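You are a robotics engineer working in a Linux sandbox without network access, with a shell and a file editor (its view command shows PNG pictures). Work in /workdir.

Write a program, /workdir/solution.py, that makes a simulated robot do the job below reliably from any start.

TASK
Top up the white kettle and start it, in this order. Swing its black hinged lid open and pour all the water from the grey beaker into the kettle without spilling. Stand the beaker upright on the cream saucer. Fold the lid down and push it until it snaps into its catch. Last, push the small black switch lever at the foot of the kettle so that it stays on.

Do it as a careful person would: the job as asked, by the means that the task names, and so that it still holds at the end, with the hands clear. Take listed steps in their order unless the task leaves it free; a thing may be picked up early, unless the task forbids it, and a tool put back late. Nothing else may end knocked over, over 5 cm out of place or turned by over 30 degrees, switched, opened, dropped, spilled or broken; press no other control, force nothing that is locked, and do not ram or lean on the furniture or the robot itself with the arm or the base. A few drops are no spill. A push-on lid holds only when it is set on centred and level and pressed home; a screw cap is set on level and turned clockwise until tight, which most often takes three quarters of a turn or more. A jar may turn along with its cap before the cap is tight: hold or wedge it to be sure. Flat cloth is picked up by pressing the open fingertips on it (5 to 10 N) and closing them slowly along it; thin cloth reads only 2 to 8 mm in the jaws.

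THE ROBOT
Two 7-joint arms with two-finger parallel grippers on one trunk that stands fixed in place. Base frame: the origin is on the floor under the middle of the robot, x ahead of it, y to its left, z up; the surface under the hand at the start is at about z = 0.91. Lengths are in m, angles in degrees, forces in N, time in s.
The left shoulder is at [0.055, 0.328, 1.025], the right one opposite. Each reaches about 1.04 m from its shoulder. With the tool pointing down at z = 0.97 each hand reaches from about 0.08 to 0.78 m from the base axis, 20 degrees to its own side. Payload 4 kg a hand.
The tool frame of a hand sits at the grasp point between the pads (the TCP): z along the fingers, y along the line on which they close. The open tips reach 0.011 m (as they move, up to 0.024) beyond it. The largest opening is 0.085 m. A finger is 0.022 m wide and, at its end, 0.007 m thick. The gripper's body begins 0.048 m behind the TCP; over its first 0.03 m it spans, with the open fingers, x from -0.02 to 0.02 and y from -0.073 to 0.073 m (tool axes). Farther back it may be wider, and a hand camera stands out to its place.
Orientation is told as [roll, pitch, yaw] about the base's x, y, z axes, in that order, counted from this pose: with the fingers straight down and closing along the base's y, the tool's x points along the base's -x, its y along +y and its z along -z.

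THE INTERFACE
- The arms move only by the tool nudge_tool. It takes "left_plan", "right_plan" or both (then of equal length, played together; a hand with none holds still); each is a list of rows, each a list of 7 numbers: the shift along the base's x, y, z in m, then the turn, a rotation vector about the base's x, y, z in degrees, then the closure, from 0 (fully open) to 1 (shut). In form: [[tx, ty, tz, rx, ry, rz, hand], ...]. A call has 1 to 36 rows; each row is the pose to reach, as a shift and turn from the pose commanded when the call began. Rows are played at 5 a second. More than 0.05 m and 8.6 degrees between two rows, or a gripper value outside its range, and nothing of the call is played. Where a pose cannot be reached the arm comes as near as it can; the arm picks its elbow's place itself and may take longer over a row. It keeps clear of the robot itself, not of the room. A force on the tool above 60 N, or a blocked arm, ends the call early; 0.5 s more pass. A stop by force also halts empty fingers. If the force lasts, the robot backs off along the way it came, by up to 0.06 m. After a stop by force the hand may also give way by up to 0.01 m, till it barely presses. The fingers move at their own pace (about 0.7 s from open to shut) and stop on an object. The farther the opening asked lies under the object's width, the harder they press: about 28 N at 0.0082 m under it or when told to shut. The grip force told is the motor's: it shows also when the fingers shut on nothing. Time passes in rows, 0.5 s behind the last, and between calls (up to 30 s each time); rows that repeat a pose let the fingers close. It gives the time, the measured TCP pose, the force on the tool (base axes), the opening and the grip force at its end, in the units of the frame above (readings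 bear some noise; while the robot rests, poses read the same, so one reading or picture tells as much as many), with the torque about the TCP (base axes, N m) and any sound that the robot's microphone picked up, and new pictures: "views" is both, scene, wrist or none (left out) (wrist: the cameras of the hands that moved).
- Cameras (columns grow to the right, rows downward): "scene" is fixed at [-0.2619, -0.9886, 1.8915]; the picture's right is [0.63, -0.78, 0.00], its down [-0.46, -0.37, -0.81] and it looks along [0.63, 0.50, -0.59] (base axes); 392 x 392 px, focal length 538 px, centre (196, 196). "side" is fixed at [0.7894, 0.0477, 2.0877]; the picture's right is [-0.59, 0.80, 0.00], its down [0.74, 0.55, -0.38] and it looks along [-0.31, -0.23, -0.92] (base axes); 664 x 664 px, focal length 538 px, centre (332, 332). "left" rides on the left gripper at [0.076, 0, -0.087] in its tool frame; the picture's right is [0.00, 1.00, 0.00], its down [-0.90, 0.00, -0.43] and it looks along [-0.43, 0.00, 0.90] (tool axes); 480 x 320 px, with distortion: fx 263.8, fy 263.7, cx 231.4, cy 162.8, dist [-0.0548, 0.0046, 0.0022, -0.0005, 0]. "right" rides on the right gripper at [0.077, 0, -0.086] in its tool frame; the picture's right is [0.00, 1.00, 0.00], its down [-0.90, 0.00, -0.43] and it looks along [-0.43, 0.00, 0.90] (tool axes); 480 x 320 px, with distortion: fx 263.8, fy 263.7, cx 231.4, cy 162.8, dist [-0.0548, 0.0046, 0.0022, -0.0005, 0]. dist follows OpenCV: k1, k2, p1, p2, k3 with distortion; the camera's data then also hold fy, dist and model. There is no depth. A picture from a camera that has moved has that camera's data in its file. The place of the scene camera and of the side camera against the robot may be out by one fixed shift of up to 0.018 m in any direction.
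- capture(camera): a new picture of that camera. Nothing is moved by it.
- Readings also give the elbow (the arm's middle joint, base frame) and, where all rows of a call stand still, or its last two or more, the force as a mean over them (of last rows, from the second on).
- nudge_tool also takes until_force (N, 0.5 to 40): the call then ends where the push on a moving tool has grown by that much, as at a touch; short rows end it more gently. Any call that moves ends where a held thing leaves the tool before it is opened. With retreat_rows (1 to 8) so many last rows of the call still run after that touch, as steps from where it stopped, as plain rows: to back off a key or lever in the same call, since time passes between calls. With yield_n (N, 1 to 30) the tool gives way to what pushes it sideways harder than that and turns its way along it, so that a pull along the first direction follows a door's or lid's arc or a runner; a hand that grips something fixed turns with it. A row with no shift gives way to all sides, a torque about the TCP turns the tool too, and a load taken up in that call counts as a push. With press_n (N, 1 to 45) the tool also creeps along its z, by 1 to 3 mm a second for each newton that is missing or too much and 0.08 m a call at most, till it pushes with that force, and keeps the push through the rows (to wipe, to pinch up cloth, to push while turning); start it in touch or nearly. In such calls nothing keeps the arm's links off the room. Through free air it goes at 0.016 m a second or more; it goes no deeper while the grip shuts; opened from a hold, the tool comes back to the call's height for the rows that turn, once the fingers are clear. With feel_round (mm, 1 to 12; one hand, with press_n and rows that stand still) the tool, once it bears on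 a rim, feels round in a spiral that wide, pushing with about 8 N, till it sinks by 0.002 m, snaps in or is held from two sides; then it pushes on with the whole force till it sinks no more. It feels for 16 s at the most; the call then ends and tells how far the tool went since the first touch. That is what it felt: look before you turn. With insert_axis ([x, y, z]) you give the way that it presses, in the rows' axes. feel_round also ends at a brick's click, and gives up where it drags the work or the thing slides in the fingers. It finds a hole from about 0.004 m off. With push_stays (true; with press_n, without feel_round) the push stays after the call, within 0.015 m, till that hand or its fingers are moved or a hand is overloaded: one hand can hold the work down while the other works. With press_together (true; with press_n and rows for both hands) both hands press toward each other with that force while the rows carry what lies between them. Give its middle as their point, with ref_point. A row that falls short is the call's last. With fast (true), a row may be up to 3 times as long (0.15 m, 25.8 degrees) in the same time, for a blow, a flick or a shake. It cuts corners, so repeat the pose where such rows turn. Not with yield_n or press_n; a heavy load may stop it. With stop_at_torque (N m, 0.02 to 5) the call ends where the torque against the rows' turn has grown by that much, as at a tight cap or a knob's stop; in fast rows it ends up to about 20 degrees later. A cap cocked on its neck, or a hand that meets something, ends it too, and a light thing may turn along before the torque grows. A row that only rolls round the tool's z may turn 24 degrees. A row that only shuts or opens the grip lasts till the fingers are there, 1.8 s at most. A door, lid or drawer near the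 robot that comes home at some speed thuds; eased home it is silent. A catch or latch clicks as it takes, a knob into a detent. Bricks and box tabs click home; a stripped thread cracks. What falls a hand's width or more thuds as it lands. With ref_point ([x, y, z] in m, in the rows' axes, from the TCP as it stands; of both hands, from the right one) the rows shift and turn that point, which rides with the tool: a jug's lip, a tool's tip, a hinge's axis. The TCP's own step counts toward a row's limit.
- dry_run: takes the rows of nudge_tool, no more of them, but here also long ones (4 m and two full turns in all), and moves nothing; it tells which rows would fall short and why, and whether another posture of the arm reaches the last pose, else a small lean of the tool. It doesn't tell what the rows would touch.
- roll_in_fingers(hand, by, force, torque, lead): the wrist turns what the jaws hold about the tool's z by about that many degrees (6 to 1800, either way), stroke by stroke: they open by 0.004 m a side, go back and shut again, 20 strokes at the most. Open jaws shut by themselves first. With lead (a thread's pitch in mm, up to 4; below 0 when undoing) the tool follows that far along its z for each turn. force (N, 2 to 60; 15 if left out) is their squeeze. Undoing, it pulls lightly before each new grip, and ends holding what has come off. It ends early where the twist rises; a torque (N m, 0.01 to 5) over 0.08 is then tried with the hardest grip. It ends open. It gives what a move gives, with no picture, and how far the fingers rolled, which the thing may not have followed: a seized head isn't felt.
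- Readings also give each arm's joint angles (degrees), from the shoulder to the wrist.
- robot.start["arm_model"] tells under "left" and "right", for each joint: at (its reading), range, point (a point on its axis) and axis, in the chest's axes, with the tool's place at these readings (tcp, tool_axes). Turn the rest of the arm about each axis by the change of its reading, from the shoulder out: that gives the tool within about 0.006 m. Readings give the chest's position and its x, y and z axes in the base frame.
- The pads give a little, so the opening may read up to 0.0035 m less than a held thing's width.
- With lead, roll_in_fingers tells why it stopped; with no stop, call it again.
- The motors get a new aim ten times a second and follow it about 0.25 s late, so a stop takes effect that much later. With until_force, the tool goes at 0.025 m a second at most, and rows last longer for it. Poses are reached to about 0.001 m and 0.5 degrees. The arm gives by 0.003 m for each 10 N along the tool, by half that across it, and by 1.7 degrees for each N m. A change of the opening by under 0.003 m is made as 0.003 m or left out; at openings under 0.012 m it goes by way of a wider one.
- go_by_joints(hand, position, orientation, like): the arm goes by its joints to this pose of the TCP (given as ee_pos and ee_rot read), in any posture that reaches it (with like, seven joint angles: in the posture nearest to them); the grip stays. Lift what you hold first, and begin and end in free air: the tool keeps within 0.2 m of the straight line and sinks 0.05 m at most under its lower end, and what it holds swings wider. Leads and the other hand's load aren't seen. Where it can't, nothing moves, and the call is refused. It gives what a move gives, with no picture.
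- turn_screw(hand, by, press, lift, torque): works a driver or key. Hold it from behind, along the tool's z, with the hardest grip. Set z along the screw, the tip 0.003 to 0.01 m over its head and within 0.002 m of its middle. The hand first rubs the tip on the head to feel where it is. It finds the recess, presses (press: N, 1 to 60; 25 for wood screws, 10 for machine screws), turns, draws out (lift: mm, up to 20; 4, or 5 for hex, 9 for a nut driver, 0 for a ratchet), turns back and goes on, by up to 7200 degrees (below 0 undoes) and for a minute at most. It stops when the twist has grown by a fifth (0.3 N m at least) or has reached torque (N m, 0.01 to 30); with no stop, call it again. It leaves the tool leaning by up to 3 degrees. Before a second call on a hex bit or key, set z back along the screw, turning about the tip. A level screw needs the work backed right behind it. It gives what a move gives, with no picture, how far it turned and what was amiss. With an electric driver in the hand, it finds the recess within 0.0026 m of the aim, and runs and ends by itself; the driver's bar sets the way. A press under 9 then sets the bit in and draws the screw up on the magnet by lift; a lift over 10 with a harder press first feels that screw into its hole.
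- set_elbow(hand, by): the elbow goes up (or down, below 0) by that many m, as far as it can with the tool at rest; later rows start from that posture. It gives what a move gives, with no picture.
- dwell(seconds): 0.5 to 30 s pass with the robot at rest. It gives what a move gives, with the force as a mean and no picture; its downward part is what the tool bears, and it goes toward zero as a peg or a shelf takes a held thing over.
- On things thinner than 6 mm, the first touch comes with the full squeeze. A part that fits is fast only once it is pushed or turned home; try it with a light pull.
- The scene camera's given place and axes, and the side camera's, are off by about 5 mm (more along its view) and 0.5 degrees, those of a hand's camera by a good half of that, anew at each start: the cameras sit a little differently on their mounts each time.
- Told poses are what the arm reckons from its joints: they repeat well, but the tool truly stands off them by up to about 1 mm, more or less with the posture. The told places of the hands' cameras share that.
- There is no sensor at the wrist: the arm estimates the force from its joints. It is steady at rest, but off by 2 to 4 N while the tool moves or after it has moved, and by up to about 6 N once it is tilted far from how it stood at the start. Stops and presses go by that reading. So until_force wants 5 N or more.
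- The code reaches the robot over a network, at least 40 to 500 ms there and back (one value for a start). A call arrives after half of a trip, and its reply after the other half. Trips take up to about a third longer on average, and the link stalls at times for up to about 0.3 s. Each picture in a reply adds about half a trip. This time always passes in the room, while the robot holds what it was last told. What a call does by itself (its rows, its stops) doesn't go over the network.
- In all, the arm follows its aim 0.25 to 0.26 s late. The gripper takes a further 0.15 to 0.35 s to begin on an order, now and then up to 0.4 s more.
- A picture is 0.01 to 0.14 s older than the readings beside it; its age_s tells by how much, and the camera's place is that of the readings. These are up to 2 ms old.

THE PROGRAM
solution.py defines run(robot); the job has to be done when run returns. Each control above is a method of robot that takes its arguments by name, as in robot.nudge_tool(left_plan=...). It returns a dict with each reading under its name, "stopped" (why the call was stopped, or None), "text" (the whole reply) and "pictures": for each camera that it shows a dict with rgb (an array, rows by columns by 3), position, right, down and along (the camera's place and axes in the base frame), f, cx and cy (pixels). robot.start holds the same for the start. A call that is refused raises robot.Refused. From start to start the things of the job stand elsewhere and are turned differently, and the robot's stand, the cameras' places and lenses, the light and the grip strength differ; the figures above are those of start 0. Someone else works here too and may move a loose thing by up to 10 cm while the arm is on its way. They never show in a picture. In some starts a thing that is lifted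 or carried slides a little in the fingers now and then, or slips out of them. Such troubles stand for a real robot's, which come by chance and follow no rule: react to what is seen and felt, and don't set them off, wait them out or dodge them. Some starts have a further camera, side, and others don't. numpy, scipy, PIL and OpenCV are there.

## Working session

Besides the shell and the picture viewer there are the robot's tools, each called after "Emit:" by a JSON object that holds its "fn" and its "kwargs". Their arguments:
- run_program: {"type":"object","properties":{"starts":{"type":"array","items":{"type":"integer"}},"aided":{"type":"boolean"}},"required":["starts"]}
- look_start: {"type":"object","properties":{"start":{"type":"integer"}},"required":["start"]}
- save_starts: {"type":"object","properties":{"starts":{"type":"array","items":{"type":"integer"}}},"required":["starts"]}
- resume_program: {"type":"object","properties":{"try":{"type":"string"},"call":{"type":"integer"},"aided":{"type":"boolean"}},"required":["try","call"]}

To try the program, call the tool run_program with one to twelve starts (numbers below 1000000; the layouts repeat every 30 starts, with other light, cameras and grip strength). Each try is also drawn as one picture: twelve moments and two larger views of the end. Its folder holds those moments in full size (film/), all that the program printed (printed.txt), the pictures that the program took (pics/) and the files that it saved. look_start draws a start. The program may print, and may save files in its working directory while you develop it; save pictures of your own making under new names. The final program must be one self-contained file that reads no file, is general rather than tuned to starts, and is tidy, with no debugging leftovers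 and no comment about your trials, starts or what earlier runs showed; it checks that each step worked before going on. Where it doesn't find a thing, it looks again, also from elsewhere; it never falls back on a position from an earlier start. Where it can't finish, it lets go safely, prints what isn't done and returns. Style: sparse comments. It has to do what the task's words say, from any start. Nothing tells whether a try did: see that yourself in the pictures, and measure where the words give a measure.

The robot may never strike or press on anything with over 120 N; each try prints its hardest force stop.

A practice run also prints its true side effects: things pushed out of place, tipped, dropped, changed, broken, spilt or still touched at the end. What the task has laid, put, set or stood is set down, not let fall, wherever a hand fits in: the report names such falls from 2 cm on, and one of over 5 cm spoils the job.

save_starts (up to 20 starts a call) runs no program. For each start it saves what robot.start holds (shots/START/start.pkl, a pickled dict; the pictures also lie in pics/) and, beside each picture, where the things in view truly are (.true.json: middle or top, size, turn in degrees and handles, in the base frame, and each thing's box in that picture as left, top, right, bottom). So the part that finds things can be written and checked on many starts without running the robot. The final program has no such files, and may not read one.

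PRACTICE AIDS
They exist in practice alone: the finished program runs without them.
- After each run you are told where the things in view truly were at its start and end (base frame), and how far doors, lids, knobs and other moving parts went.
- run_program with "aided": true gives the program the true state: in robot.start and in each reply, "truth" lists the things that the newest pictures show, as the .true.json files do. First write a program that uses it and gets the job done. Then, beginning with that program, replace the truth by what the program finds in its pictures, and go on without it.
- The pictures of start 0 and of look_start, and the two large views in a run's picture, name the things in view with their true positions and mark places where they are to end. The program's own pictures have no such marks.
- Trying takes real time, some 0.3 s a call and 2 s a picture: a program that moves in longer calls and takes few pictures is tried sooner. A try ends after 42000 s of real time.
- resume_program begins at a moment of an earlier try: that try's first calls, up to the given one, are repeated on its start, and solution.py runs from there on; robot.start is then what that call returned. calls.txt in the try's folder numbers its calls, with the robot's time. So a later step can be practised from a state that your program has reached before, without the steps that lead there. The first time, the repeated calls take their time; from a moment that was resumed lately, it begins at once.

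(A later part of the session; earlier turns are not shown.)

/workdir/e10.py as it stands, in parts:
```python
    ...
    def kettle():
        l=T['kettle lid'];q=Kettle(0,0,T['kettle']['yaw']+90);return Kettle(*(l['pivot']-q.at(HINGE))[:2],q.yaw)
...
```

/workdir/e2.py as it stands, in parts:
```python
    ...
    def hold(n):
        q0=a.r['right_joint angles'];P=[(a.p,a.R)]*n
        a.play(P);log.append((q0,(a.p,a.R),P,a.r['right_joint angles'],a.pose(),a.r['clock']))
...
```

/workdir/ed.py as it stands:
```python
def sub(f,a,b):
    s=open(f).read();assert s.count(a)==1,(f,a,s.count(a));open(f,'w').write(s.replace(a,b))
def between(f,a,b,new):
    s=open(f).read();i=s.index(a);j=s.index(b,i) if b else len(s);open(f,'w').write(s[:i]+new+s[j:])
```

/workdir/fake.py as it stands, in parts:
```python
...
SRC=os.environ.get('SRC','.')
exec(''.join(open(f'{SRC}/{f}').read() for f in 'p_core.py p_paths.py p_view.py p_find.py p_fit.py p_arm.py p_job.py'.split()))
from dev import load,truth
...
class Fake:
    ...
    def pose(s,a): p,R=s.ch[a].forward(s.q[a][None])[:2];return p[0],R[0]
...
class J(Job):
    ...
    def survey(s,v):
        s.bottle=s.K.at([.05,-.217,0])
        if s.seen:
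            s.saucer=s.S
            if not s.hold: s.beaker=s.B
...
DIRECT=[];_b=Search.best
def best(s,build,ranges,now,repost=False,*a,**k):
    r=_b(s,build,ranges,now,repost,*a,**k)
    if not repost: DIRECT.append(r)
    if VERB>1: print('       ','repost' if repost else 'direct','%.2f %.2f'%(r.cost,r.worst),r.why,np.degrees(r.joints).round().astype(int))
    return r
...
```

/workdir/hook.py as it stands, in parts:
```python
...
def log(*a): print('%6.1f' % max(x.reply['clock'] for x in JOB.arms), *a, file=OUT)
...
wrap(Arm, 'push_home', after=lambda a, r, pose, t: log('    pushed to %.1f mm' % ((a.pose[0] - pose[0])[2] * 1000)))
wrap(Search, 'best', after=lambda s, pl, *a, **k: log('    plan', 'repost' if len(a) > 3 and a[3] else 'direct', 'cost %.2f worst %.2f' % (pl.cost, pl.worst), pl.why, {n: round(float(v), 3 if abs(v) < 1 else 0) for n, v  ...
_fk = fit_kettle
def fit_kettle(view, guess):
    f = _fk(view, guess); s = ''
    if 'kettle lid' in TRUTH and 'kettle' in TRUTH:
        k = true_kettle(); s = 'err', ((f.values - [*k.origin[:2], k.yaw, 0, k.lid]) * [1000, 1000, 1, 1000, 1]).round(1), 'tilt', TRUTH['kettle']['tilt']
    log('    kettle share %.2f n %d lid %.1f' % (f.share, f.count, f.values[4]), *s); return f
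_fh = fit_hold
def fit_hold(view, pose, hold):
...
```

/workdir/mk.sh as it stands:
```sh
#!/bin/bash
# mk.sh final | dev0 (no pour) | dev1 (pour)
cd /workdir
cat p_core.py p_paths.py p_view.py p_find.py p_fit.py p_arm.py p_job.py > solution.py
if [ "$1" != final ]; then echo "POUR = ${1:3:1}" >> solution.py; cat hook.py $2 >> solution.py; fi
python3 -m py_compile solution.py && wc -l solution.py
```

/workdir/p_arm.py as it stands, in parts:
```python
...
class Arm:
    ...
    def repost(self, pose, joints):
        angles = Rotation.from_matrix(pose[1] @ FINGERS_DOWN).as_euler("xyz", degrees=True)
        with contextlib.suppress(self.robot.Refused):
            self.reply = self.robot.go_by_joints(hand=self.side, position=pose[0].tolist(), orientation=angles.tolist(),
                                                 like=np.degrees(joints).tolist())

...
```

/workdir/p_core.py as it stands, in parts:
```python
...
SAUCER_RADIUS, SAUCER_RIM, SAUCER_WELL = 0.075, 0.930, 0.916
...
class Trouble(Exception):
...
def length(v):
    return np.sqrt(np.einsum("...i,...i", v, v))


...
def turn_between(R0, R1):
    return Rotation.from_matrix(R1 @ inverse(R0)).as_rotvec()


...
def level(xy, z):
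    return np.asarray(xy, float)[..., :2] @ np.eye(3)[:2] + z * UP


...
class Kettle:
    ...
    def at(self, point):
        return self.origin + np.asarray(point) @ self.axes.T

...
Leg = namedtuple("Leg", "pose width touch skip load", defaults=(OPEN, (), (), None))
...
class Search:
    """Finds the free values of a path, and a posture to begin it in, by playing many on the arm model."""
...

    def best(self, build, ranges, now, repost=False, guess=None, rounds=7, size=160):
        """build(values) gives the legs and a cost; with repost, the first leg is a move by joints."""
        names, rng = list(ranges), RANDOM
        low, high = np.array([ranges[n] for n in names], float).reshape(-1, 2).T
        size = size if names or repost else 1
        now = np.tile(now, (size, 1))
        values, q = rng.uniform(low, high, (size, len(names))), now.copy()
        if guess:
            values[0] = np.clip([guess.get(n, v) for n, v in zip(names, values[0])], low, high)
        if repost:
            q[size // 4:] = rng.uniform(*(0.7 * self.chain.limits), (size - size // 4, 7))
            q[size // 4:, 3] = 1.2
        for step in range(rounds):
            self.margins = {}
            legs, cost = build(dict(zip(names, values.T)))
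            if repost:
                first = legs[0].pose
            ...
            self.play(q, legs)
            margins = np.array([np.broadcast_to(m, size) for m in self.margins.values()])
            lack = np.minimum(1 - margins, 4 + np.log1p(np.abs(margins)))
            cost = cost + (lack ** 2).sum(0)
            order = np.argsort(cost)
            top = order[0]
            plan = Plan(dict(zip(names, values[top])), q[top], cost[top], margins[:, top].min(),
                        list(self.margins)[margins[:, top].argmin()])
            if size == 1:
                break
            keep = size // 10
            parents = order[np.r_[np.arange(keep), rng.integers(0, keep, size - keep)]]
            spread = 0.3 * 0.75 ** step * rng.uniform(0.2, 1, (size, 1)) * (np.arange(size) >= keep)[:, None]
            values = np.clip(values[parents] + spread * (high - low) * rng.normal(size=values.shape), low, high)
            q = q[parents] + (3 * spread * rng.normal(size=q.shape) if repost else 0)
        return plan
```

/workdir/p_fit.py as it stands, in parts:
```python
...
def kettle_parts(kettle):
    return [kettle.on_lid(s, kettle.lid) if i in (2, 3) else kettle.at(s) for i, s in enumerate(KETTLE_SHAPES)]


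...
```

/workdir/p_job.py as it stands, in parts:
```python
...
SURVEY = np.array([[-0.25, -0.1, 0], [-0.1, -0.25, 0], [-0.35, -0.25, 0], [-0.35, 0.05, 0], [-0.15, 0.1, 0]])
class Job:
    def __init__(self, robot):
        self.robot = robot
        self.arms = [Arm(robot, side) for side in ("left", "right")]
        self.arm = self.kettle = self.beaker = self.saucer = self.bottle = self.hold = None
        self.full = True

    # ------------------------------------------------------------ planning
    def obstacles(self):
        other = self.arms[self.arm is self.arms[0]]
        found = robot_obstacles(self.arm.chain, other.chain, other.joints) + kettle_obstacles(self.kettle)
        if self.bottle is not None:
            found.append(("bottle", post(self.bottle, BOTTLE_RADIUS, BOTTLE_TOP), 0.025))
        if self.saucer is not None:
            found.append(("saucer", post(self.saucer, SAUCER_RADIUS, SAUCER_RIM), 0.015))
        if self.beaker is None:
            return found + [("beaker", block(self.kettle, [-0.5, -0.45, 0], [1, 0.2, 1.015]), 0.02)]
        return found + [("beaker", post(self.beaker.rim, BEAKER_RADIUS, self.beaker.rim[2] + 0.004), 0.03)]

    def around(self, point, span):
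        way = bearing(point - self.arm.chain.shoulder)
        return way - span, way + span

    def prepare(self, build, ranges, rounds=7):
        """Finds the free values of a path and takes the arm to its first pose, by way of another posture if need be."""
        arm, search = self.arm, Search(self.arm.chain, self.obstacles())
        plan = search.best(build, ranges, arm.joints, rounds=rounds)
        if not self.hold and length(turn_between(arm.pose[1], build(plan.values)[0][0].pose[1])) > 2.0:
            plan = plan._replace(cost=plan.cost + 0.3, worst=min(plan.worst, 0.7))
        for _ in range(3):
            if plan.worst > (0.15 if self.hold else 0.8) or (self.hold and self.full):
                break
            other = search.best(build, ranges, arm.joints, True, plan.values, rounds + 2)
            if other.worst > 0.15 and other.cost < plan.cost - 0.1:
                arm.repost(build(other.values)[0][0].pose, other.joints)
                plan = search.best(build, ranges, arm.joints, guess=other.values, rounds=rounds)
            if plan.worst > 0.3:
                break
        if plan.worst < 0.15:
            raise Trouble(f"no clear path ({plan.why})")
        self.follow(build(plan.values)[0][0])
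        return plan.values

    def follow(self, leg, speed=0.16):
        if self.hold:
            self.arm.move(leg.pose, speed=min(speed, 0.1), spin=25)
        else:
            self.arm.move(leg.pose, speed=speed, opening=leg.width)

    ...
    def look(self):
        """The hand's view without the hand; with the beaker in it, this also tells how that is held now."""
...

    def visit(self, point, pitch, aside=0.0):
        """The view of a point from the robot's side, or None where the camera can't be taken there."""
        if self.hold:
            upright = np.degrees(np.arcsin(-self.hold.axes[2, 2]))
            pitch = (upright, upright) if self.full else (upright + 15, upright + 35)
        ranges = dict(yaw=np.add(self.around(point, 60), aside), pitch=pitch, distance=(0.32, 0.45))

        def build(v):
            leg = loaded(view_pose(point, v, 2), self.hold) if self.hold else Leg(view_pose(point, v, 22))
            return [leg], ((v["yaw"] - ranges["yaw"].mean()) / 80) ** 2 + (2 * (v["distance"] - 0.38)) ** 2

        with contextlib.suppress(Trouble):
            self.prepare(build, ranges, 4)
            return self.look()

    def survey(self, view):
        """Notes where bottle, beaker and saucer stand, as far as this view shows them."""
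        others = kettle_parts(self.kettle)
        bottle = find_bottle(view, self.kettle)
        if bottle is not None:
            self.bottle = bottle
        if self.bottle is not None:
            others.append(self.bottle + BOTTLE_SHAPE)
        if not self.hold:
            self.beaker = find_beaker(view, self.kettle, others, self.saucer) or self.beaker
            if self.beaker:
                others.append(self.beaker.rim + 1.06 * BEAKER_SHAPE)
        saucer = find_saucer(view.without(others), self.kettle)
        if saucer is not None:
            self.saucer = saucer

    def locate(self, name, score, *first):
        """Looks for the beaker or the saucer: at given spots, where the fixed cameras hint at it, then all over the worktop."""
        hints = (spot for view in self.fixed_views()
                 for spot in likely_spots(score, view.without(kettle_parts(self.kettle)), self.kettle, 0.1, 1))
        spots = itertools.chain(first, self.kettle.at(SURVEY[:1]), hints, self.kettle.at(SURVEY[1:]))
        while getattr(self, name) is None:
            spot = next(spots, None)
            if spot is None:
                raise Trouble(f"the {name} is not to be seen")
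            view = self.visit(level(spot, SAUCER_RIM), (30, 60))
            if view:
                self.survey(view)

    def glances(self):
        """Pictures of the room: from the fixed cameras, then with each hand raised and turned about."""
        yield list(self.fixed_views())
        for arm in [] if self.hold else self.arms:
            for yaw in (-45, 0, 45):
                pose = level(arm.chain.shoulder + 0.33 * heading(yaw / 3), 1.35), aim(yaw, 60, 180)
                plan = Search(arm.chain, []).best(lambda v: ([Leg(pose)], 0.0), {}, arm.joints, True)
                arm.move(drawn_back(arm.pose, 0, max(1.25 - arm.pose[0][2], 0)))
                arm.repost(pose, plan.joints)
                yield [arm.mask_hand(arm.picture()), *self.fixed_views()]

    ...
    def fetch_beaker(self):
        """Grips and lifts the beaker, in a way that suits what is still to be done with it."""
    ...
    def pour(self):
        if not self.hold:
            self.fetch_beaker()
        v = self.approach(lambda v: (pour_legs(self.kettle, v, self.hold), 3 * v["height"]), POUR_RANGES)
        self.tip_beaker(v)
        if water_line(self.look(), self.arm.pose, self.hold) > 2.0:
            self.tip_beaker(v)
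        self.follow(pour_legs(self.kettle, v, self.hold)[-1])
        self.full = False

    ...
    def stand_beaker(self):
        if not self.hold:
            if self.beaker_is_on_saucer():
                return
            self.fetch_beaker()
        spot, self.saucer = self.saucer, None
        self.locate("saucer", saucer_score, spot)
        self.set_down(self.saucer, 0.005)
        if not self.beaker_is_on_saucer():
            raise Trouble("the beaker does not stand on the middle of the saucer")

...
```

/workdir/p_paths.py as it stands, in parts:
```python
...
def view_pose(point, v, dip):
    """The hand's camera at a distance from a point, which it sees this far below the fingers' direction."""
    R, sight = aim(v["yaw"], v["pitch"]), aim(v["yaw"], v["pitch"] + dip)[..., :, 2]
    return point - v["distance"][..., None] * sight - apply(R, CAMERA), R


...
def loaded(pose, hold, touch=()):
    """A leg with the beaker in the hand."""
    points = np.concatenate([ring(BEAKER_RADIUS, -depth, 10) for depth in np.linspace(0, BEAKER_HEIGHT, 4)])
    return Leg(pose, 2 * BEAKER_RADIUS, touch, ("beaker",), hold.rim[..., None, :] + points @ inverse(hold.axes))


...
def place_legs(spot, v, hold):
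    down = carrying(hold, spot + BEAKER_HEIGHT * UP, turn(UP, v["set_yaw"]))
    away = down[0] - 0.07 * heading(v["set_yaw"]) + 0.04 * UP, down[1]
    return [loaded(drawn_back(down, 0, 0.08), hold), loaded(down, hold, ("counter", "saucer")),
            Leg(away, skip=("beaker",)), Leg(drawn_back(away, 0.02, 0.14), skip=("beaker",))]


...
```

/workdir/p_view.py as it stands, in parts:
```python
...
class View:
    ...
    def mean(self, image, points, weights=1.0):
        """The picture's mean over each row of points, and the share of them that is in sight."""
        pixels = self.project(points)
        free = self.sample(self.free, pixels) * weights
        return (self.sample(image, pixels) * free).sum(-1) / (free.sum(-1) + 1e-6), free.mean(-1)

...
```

```bash
cd /workdir && export OMP_NUM_THREADS=1 OPENBLAS_NUM_THREADS=1 && python3 - <<'E'
from ed import *
between('p_job.py','    def prepare(','    def follow(','''    def prepare(self, build, ranges, rounds=7):
        """Finds the free values of a path and takes the arm to its first pose, by way of another posture if need be."""
        arm, search = self.arm, Search(self.arm.chain, self.obstacles())
        plan = search.best(build, ranges, arm.joints, self.values, rounds)
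        winds_up = length(turn_between(arm.pose[1], build(plan.values)[0][0].pose[1])) > 2.0
        if self.hold:
            poor = plan.worst < 0.15 and not self.full
        else:
            poor = plan.worst < 0.8 or winds_up
        for _ in range(3 * poor):
            other = search.best(build, ranges, arm.joints, plan.values, rounds + 2, repost=True)
            if other.worst > 0.15 and other.cost < plan.cost + (0.2 if winds_up else -0.1):
                arm.repost(build(other.values)[0][0].pose, other.joints)
                plan, winds_up = search.best(build, ranges, arm.joints, other.values, rounds), False
            if plan.worst > 0.35:
                break
        if plan.worst < 0.15:
            raise Trouble(f"no clear path ({plan.why})")
        self.values.update(plan.values)
        self.follow(build(plan.values)[0][0])
        return plan.values

''')
sub('p_job.py','        self.full = True\n','        self.full, self.values = True, {}\n')
sub('p_core.py','def best(self, build, ranges, now, repost=False, guess=None, rounds=7, size=160):','def best(self, build, ranges, now, guess, rounds, repost=False, size=160):')
sub('p_core.py','''        if guess:
            values[0] = np.clip''','''        values[0] = np.clip''')
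sub('p_core.py','''        size = size if names or repost else 1
''','')
sub('p_core.py','''            if size == 1:
                break
''','')
sub('p_job.py','{}, arm.joints, True)','{}, arm.joints, {}, 4, repost=True)')
between('p_job.py','    def visit(','    def survey(','''    def visit(self, point, pitch=(30, 60), aside=0.0, onward=lambda v: [], **ranges):
        """The view of a point from the robot's side, or None where the camera can't be taken there."""
        if self.hold:
            upright = np.degrees(np.arcsin(-self.hold.axes[2, 2]))
            pitch = (upright, upright) if self.full else (upright + 10, upright + 35)
        ranges.update(yaw=np.add(self.around(point, 70), aside), pitch=pitch, distance=(0.32, 0.45))

        def build(v):
            leg = loaded(view_pose(point, v, 2), self.hold) if self.hold else Leg(view_pose(point, v, 22))
            return [leg, *onward(v)], ((v["yaw"] - ranges["yaw"].mean()) / 100) ** 2 + (2 * (v["distance"] - 0.38)) ** 2

        with contextlib.suppress(Trouble):
            self.prepare(build, ranges, 5)
            return self.look()

''')
sub('p_job.py','''            view = self.visit(level(spot, SAUCER_RIM), (30, 60))
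            if view:
                self.survey(view)
''','''            self.survey(self.visit(level(spot, SAUCER_RIM)))
''')
sub('p_job.py','''        others = kettle_parts(self.kettle)
        bottle =''','''        if view is None:
            return
        others = kettle_parts(self.kettle)
        bottle =''')
sub('p_job.py','''        spot, self.saucer = self.saucer, None
        self.locate("saucer", saucer_score, spot)
''','''        spot = self.kettle.at(SURVEY[0]) if self.saucer is None else self.saucer
        self.saucer = None
        self.survey(self.visit(spot, onward=lambda v: place_legs(spot, v, self.hold), set_yaw=self.around(spot, 120)))
        self.locate("saucer", saucer_score, spot)
''')
sub('p_job.py','''spot = self.kettle.at(SURVEY[0]) if self.saucer is None else self.saucer
        self.saucer = None
''','''spot, self.saucer = self.saucer, None
''')
sub('p_job.py','''            self.fetch_beaker()
        spot, self.saucer''','''            self.fetch_beaker()
        self.locate("saucer", saucer_score)
        spot, self.saucer''')
sub('hook.py',"'repost' if len(a) > 3 and a[3] else 'direct'","'repost' if k.get('repost') else 'direct'")
sub('fake.py','''def best(s,build,ranges,now,repost=False,*a,**k):
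    r=_b(s,build,ranges,now,repost,*a,**k)''','''def best(s,build,ranges,now,*a,repost=False):
    r=_b(s,build,ranges,now,*a,repost=repost)''')
sub('fake.py','''        if s.seen:''','''        if s.seen and v:''')
sub('hook.py','''    log('    kettle share''','''    if f.share > 0.78 or 'measure_kettle' not in [x.name for x in traceback.extract_stack()]: log('    kettle share''')
sub('hook.py',""", *s); return f
_fh""",""", *s)
    return f
_fh""")
E
./mk.sh dev1; python3 fake.py 1 12; mkdir -p snap && cp p_*.py snap/; (SRC=snap nohup python3 fake.py 100 $(seq 0 29) > f_100.txt 2>&1; SRC=snap nohup python3 fake.py 101 $(seq 0 29) > f_101.txt 2>&1;  SRC=snap nohup python3 fake.py 2 $(seq 0 29) > f_2.txt 2>&1) > /dev/null 2>&1 &
```

```text
1521 solution.py
12 OK t30 rep 3 pry_l:0.49strai(54) swing:0.49strai fetch:0.97 pour:0.97 switc:0.64
```

Emit:
{"fn": "run_program", "kwargs": {"starts": [9,12,20,26], "aided": true}}

```text
start 9: the program ran to its end; ended at 235 s after 96 calls; force stops 0; side effects: none; picture: runs/017_start9/film.png
truly, at the start (base frame, m): kettle lid middle [0.796, -0.492, 1.125], turned to -0.0 degrees (shut 0.0, open 82.0); ceramic beaker middle [0.608, -0.611, 0.958], turned 152.0 degrees; kettle middle [0.775, -0.512, 1.024], turned -135.0 degrees; saucer middle [0.544, -0.389, 0.92], turned -54.0 degrees; kettle switch middle [0.69, -0.46, 0.948], turned to 0.0 degrees (shut 0.0, open 14.0); handkerchief middle [0.349, 0.467, 0.88], its own corners [[0.355, 0.331, 0.88], [0.483, 0.468, 0.88], [0.345, 0.596, 0.881], [0.218, 0.459, 0.881]], 100% lying open; linen napkin middle [0.548, 0.265, 0.88], its own corners [[0.548, 0.067, 0.88], [0.746, 0.265, 0.88], [0.548, 0.463, 0.88], [0.35, 0.265, 0.88]], 100%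 lying open; ironing board middle [0.562, 0.251, 0.439], turned 135.0 degrees; top drawer middle [0.589, -0.423, 0.78], slid to 0.0 (shut 0.0, open 0.475)
truly, at the end (base frame, m): kettle lid middle [0.796, -0.492, 1.125], turned to -0.0 degrees (shut 0.0, open 82.0); ceramic beaker middle [0.546, -0.39, 0.964], turned 135.0 degrees; kettle middle [0.776, -0.512, 1.024], turned -134.0 degrees; saucer middle [0.544, -0.389, 0.92], turned -54.0 degrees; kettle switch middle [0.691, -0.463, 0.939], turned to 14.0 degrees (shut 0.0, open 14.0); lid middle [0.686, -0.686, 1.12], turned -135.0 degrees; handkerchief middle [0.349, 0.467, 0.88], its own corners [[0.355, 0.331, 0.88], [0.483, 0.468, 0.88], [0.345, 0.596, 0.881], [0.218, 0.459, 0.881]], 100% lying open; linen napkin middle [0.548, 0.265, 0.88], its own corners [[0.548, 0.067, 0.88], [0.746, 0.265, 0.88], [0.548, 0.463, 0.88], [0.35, 0.265, 0.88]], 100% lying open; water bottle middle [0.686, -0.686, 1.016], turned -135.0 degrees; tea box middle [0.691, -0.617, 1.473], turned -138.0 degrees; tea box middle [0.791, -0.516, 1.473], turned -135.0 degrees; kettle base middle [0.798, -0.489, 0.921], turned -135.0 degrees; tea box middle [0.59, -0.717, 1.473], turned -136.0 degrees; ironing board middle [0.562, 0.251, 0.439], turned 135.0 degrees; kettle plug middle [0.967, -0.571, 1.1], turned -135.0 degrees; tea box middle [0.89, -0.417, 1.473], turned -134.0 degrees
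truly, parts that move: kettle lid turns from 0 (shut) to 82 (open) degrees: -0 at the start, -0 to 81.9 on the way, -0 at the end; kettle switch turns from 0 (shut) to 14 (open) degrees: 0 at the start, 0 to 14 on the way, 14 at the end; top drawer slides from 0 (shut) to 475 (open) mm: 0 at the start, 0 to 0 on the way, 0 at the end; second drawer slides from 0 (shut) to 475 (open) mm: 0 at the start, 0 to 0 on the way, 0 at the end; tap spout turns from 0 (shut) to 60 (open) degrees: 0 at the start, 0 to 0 on the way, 0 at the end; iron heat dial turns from 0 (shut) to 270 (open) degrees: 0 at the start, 0 to 0 on the way, 0 at the end
Done: the kettle is topped up, shut and on, and the beaker stands on the saucer.
clock 234.3 real 608

start 12: the program ran to its end; ended at 369 s after 143 calls; force stops 0; side effects: none; picture: runs/017_start12/film.png
truly, at the start (base frame, m): kettle lid middle [0.76, -0.527, 1.125], turned to -0.0 degrees (shut 0.0, open 82.0); ceramic beaker middle [0.322, -0.474, 0.958], turned -96.0 degrees; kettle middle [0.74, -0.547, 1.024], turned -135.0 degrees; saucer middle [0.577, -0.395, 0.92], turned 130.0 degrees; kettle switch middle [0.655, -0.496, 0.948], turned to 0.0 degrees (shut 0.0, open 14.0); handkerchief middle [0.314, 0.431, 0.88], its own corners [[0.32, 0.295, 0.88], [0.447, 0.433, 0.88], [0.31, 0.561, 0.881], [0.183, 0.424, 0.881]], 100% lying open; linen napkin middle [0.513, 0.23, 0.88], its own corners [[0.513, 0.032, 0.88], [0.711, 0.23, 0.88], [0.513, 0.428, 0.88], [0.315, 0.23, 0.88]], 100% lying open; ironing board middle [0.527, 0.216, 0.439], turned 135.0 degrees; top drawer middle [0.554, -0.459, 0.78], slid to 0.0 (shut 0.0, open 0.475); iron plug middle [0.805, 0.239, 1.08], turned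 -45.0 degrees
truly, at the end (base frame, m): kettle lid middle [0.761, -0.527, 1.125], turned to -0.0 degrees (shut 0.0, open 82.0); ceramic beaker middle [0.578, -0.395, 0.964], turned -78.0 degrees; kettle middle [0.741, -0.547, 1.024], turned -134.0 degrees; saucer middle [0.577, -0.395, 0.92], turned 130.0 degrees; kettle switch middle [0.656, -0.498, 0.939], turned to 14.0 degrees (shut 0.0, open 14.0); lid middle [0.651, -0.721, 1.12], turned -135.0 degrees; handkerchief middle [0.314, 0.431, 0.88], its own corners [[0.32, 0.295, 0.88], [0.447, 0.433, 0.88], [0.31, 0.561, 0.881], [0.183, 0.424, 0.881]], 100% lying open; linen napkin middle [0.513, 0.23, 0.88], its own corners [[0.513, 0.032, 0.88], [0.711, 0.23, 0.88], [0.513, 0.428, 0.88], [0.315, 0.23, 0.88]], 100% lying open; tea box middle [0.655, -0.652, 1.473], turned -138.0 degrees; tea box middle [0.756, -0.552, 1.473], turned -135.0 degrees; water bottle middle [0.651, -0.721, 1.016], turned -135.0 degrees; kettle base middle [0.762, -0.525, 0.921], turned -135.0 degrees; tea box middle [0.555, -0.752, 1.473], turned -136.0 degrees; ironing board middle [0.527, 0.216, 0.439], turned 135.0 degrees; tea box middle [0.855, -0.452, 1.473], turned -134.0 degrees; kettle plug middle [0.932, -0.607, 1.1], turned -135.0 degrees
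truly, parts that move: kettle lid turns from 0 (shut) to 82 (open) degrees: -0 at the start, -0 to 82 on the way, -0 at the end; kettle switch turns from 0 (shut) to 14 (open) degrees: 0 at the start, 0 to 14 on the way, 14 at the end; top drawer slides from 0 (shut) to 475 (open) mm: 0 at the start, 0 to 0 on the way, 0 at the end; second drawer slides from 0 (shut) to 475 (open) mm: 0 at the start, 0 to 0 on the way, 0 at the end; tap spout turns from 0 (shut) to 60 (open) degrees: 0 at the start, 0 to 0 on the way, 0 at the end; iron heat dial turns from 0 (shut) to 270 (open) degrees: 0 at the start, 0 to 0 on the way, 0 at the end
Done: the kettle is topped up, shut and on, and the beaker stands on the saucer.
clock
367.9
real 834
TROUBLE the beaker is not where it was @ pour/fetch_beaker
TROUBLE the beaker is not where it was @ pour/fetch_beaker

start 20: the program ran to its end; ended at 410 s after 164 calls; force stops 0; side effects: none; picture: runs/017_start20/film.png
truly, at the start (base frame, m): kettle lid middle [0.96, 0.265, 1.125], turned to -0.0 degrees (shut 0.0, open 82.0); ceramic beaker middle [0.85, 0.018, 0.958], turned 41.0 degrees; kettle middle [0.96, 0.237, 1.024], turned -90.0 degrees; saucer middle [0.604, 0.282, 0.92], turned -62.0 degrees; kettle switch middle [0.863, 0.213, 0.948], turned to 0.0 degrees (shut 0.0, open 14.0); linen napkin middle [0.25, 0.625, 0.88], its own corners [[0.39, 0.485, 0.88], [0.39, 0.765, 0.88], [0.11, 0.765, 0.88], [0.11, 0.485, 0.88]], 100% lying open; iron heat dial middle [0.635, 0.625, 0.958], turned to 0.0 degrees (shut 0.0, open 270.0); ironing board middle [0.27, 0.625, 0.439], turned 180.0 degrees
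truly, at the end (base frame, m): kettle lid middle [0.96, 0.267, 1.125], turned to -0.0 degrees (shut 0.0, open 82.0); ceramic beaker middle [0.604, 0.282, 0.964], turned 27.0 degrees; kettle middle [0.961, 0.239, 1.024], turned -87.0 degrees; saucer middle [0.604, 0.282, 0.92], turned -62.0 degrees; kettle switch middle [0.866, 0.21, 0.948], turned to 0.0 degrees (shut 0.0, open 14.0); tea box middle [0.974, 0.244, 1.473], turned -90.0 degrees; tea box middle [0.975, 0.385, 1.473], turned -89.0 degrees; tea box middle [0.974, 0.102, 1.473], turned -93.0 degrees; ceramic beaker middle [1.063, 0.408, 1.486], turned -91.0 degrees; tea box middle [0.974, 0.526, 1.473], turned -88.0 degrees; lid middle [1.02, 0.05, 1.12], turned -90.0 degrees; tea box middle [0.974, -0.04, 1.473], turned -91.0 degrees; kettle plug middle [1.138, 0.33, 1.1], turned -90.0 degrees; tea box middle [1.06, 0.526, 1.473], turned -91.0 degrees; kettle base middle [0.96, 0.268, 0.921], turned -90.0 degrees; water bottle middle [1.02, 0.05, 1.016], turned -90.0 degrees
truly, parts that move: kettle lid turns from 0 (shut) to 82 (open) degrees: -0 at the start, -0 to 82 on the way, -0 at the end; kettle switch turns from 0 (shut) to 14 (open) degrees: 0 at the start, 0 to 0 on the way, 0 at the end; iron heat dial turns from 0 (shut) to 270 (open) degrees: 0 at the start, 0 to 0 on the way, 0 at the end; top drawer slides from 0 (shut) to 475 (open) mm: 0 at the start, 0 to 0 on the way, 0 at the end; tap spout turns from 0 (shut) to 60 (open) degrees: 0 at the start, 0 to 0 on the way, 0 at the end; second drawer slides from 0 (shut) to 475 (open) mm: 0 at the start, 0 to 0 on the way, 0 at the end; tap lever turns from 0 (shut) to 40 (open) degrees: 0 at the start, 0 to 0 on the way, 0 at the end
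Stopped: the arm fell short. Not done: shut the lid, switch the kettle on.
clock
409.4
real 964
TROUBLE the arm fell short @ shut_lid
TROUBLE the arm fell short @ shut_lid
TROUBLE the arm fell short @ shut_lid
TROUBLE the arm fell short @ shut_lid
TROUBLE the arm fell short @ shut_lid
TROUBLE the arm fell short @ shut_lid

start 26: the program ran to its end; ended at 218 s after 96 calls; force stops 0; side effects: none; picture: runs/017_start26/film.png
truly, at the start (base frame, m): kettle lid middle [0.796, -0.492, 1.125], turned to -0.0 degrees (shut 0.0, open 82.0); ceramic beaker middle [0.489, -0.464, 0.958], turned -171.0 degrees; kettle middle [0.775, -0.512, 1.024], turned -135.0 degrees; saucer middle [0.581, -0.226, 0.92], turned -165.0 degrees; kettle switch middle [0.69, -0.46, 0.948], turned to 0.0 degrees (shut 0.0, open 14.0); handkerchief middle [0.349, 0.467, 0.88], its own corners [[0.355, 0.331, 0.88], [0.483, 0.468, 0.88], [0.345, 0.596, 0.881], [0.218, 0.459, 0.881]], 100% lying open; linen napkin middle [0.548, 0.265, 0.88], its own corners [[0.548, 0.067, 0.88], [0.746, 0.265, 0.88], [0.548, 0.463, 0.88], [0.35, 0.265, 0.88]], 100% lying open; ironing board middle [0.562, 0.251, 0.439], turned 135.0 degrees; top drawer middle [0.589, -0.423, 0.78], slid to 0.0 (shut 0.0, open 0.475)
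truly, at the end (base frame, m): kettle lid middle [0.797, -0.489, 1.125], turned to -0.0 degrees (shut 0.0, open 82.0); ceramic beaker middle [0.582, -0.225, 0.964], turned -156.0 degrees; kettle middle [0.778, -0.51, 1.024], turned -133.0 degrees; saucer middle [0.581, -0.226, 0.92], turned -165.0 degrees; kettle switch middle [0.692, -0.462, 0.939], turned to 14.0 degrees (shut 0.0, open 14.0); handkerchief middle [0.349, 0.467, 0.88], its own corners [[0.355, 0.331, 0.88], [0.483, 0.468, 0.88], [0.345, 0.596, 0.881], [0.218, 0.459, 0.881]], 100% lying open; lid middle [0.686, -0.686, 1.12], turned -135.0 degrees; linen napkin middle [0.548, 0.265, 0.88], its own corners [[0.548, 0.067, 0.88], [0.746, 0.265, 0.88], [0.548, 0.463, 0.88], [0.35, 0.265, 0.88]], 100% lying open; water bottle middle [0.686, -0.686, 1.016], turned -135.0 degrees; tea box middle [0.691, -0.617, 1.473], turned -138.0 degrees; tea box middle [0.791, -0.516, 1.473], turned -135.0 degrees; kettle base middle [0.798, -0.489, 0.921], turned -135.0 degrees; ironing board middle [0.562, 0.251, 0.439], turned 135.0 degrees; tea box middle [0.59, -0.717, 1.473], turned -136.0 degrees; tea box middle [0.89, -0.417, 1.473], turned -134.0 degrees; top drawer middle [0.589, -0.423, 0.78], slid to 0.0 (shut 0.0, open 0.475)
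truly, parts that move: kettle lid turns from 0 (shut) to 82 (open) degrees: -0 at the start, -0 to 81.9 on the way, -0 at the end; kettle switch turns from 0 (shut) to 14 (open) degrees: 0 at the start, 0 to 14 on the way, 14 at the end; top drawer slides from 0 (shut) to 475 (open) mm: 0 at the start, 0 to 0 on the way, 0 at the end; second drawer slides from 0 (shut) to 475 (open) mm: 0 at the start, 0 to 0 on the way, 0 at the end; iron heat dial turns from 0 (shut) to 270 (open) degrees: 0 at the start, 0 to 0 on the way, 0 at the end
Done: the kettle is topped up, shut and on, and the beaker stands on the saucer.
clock 217.6 real 636
```

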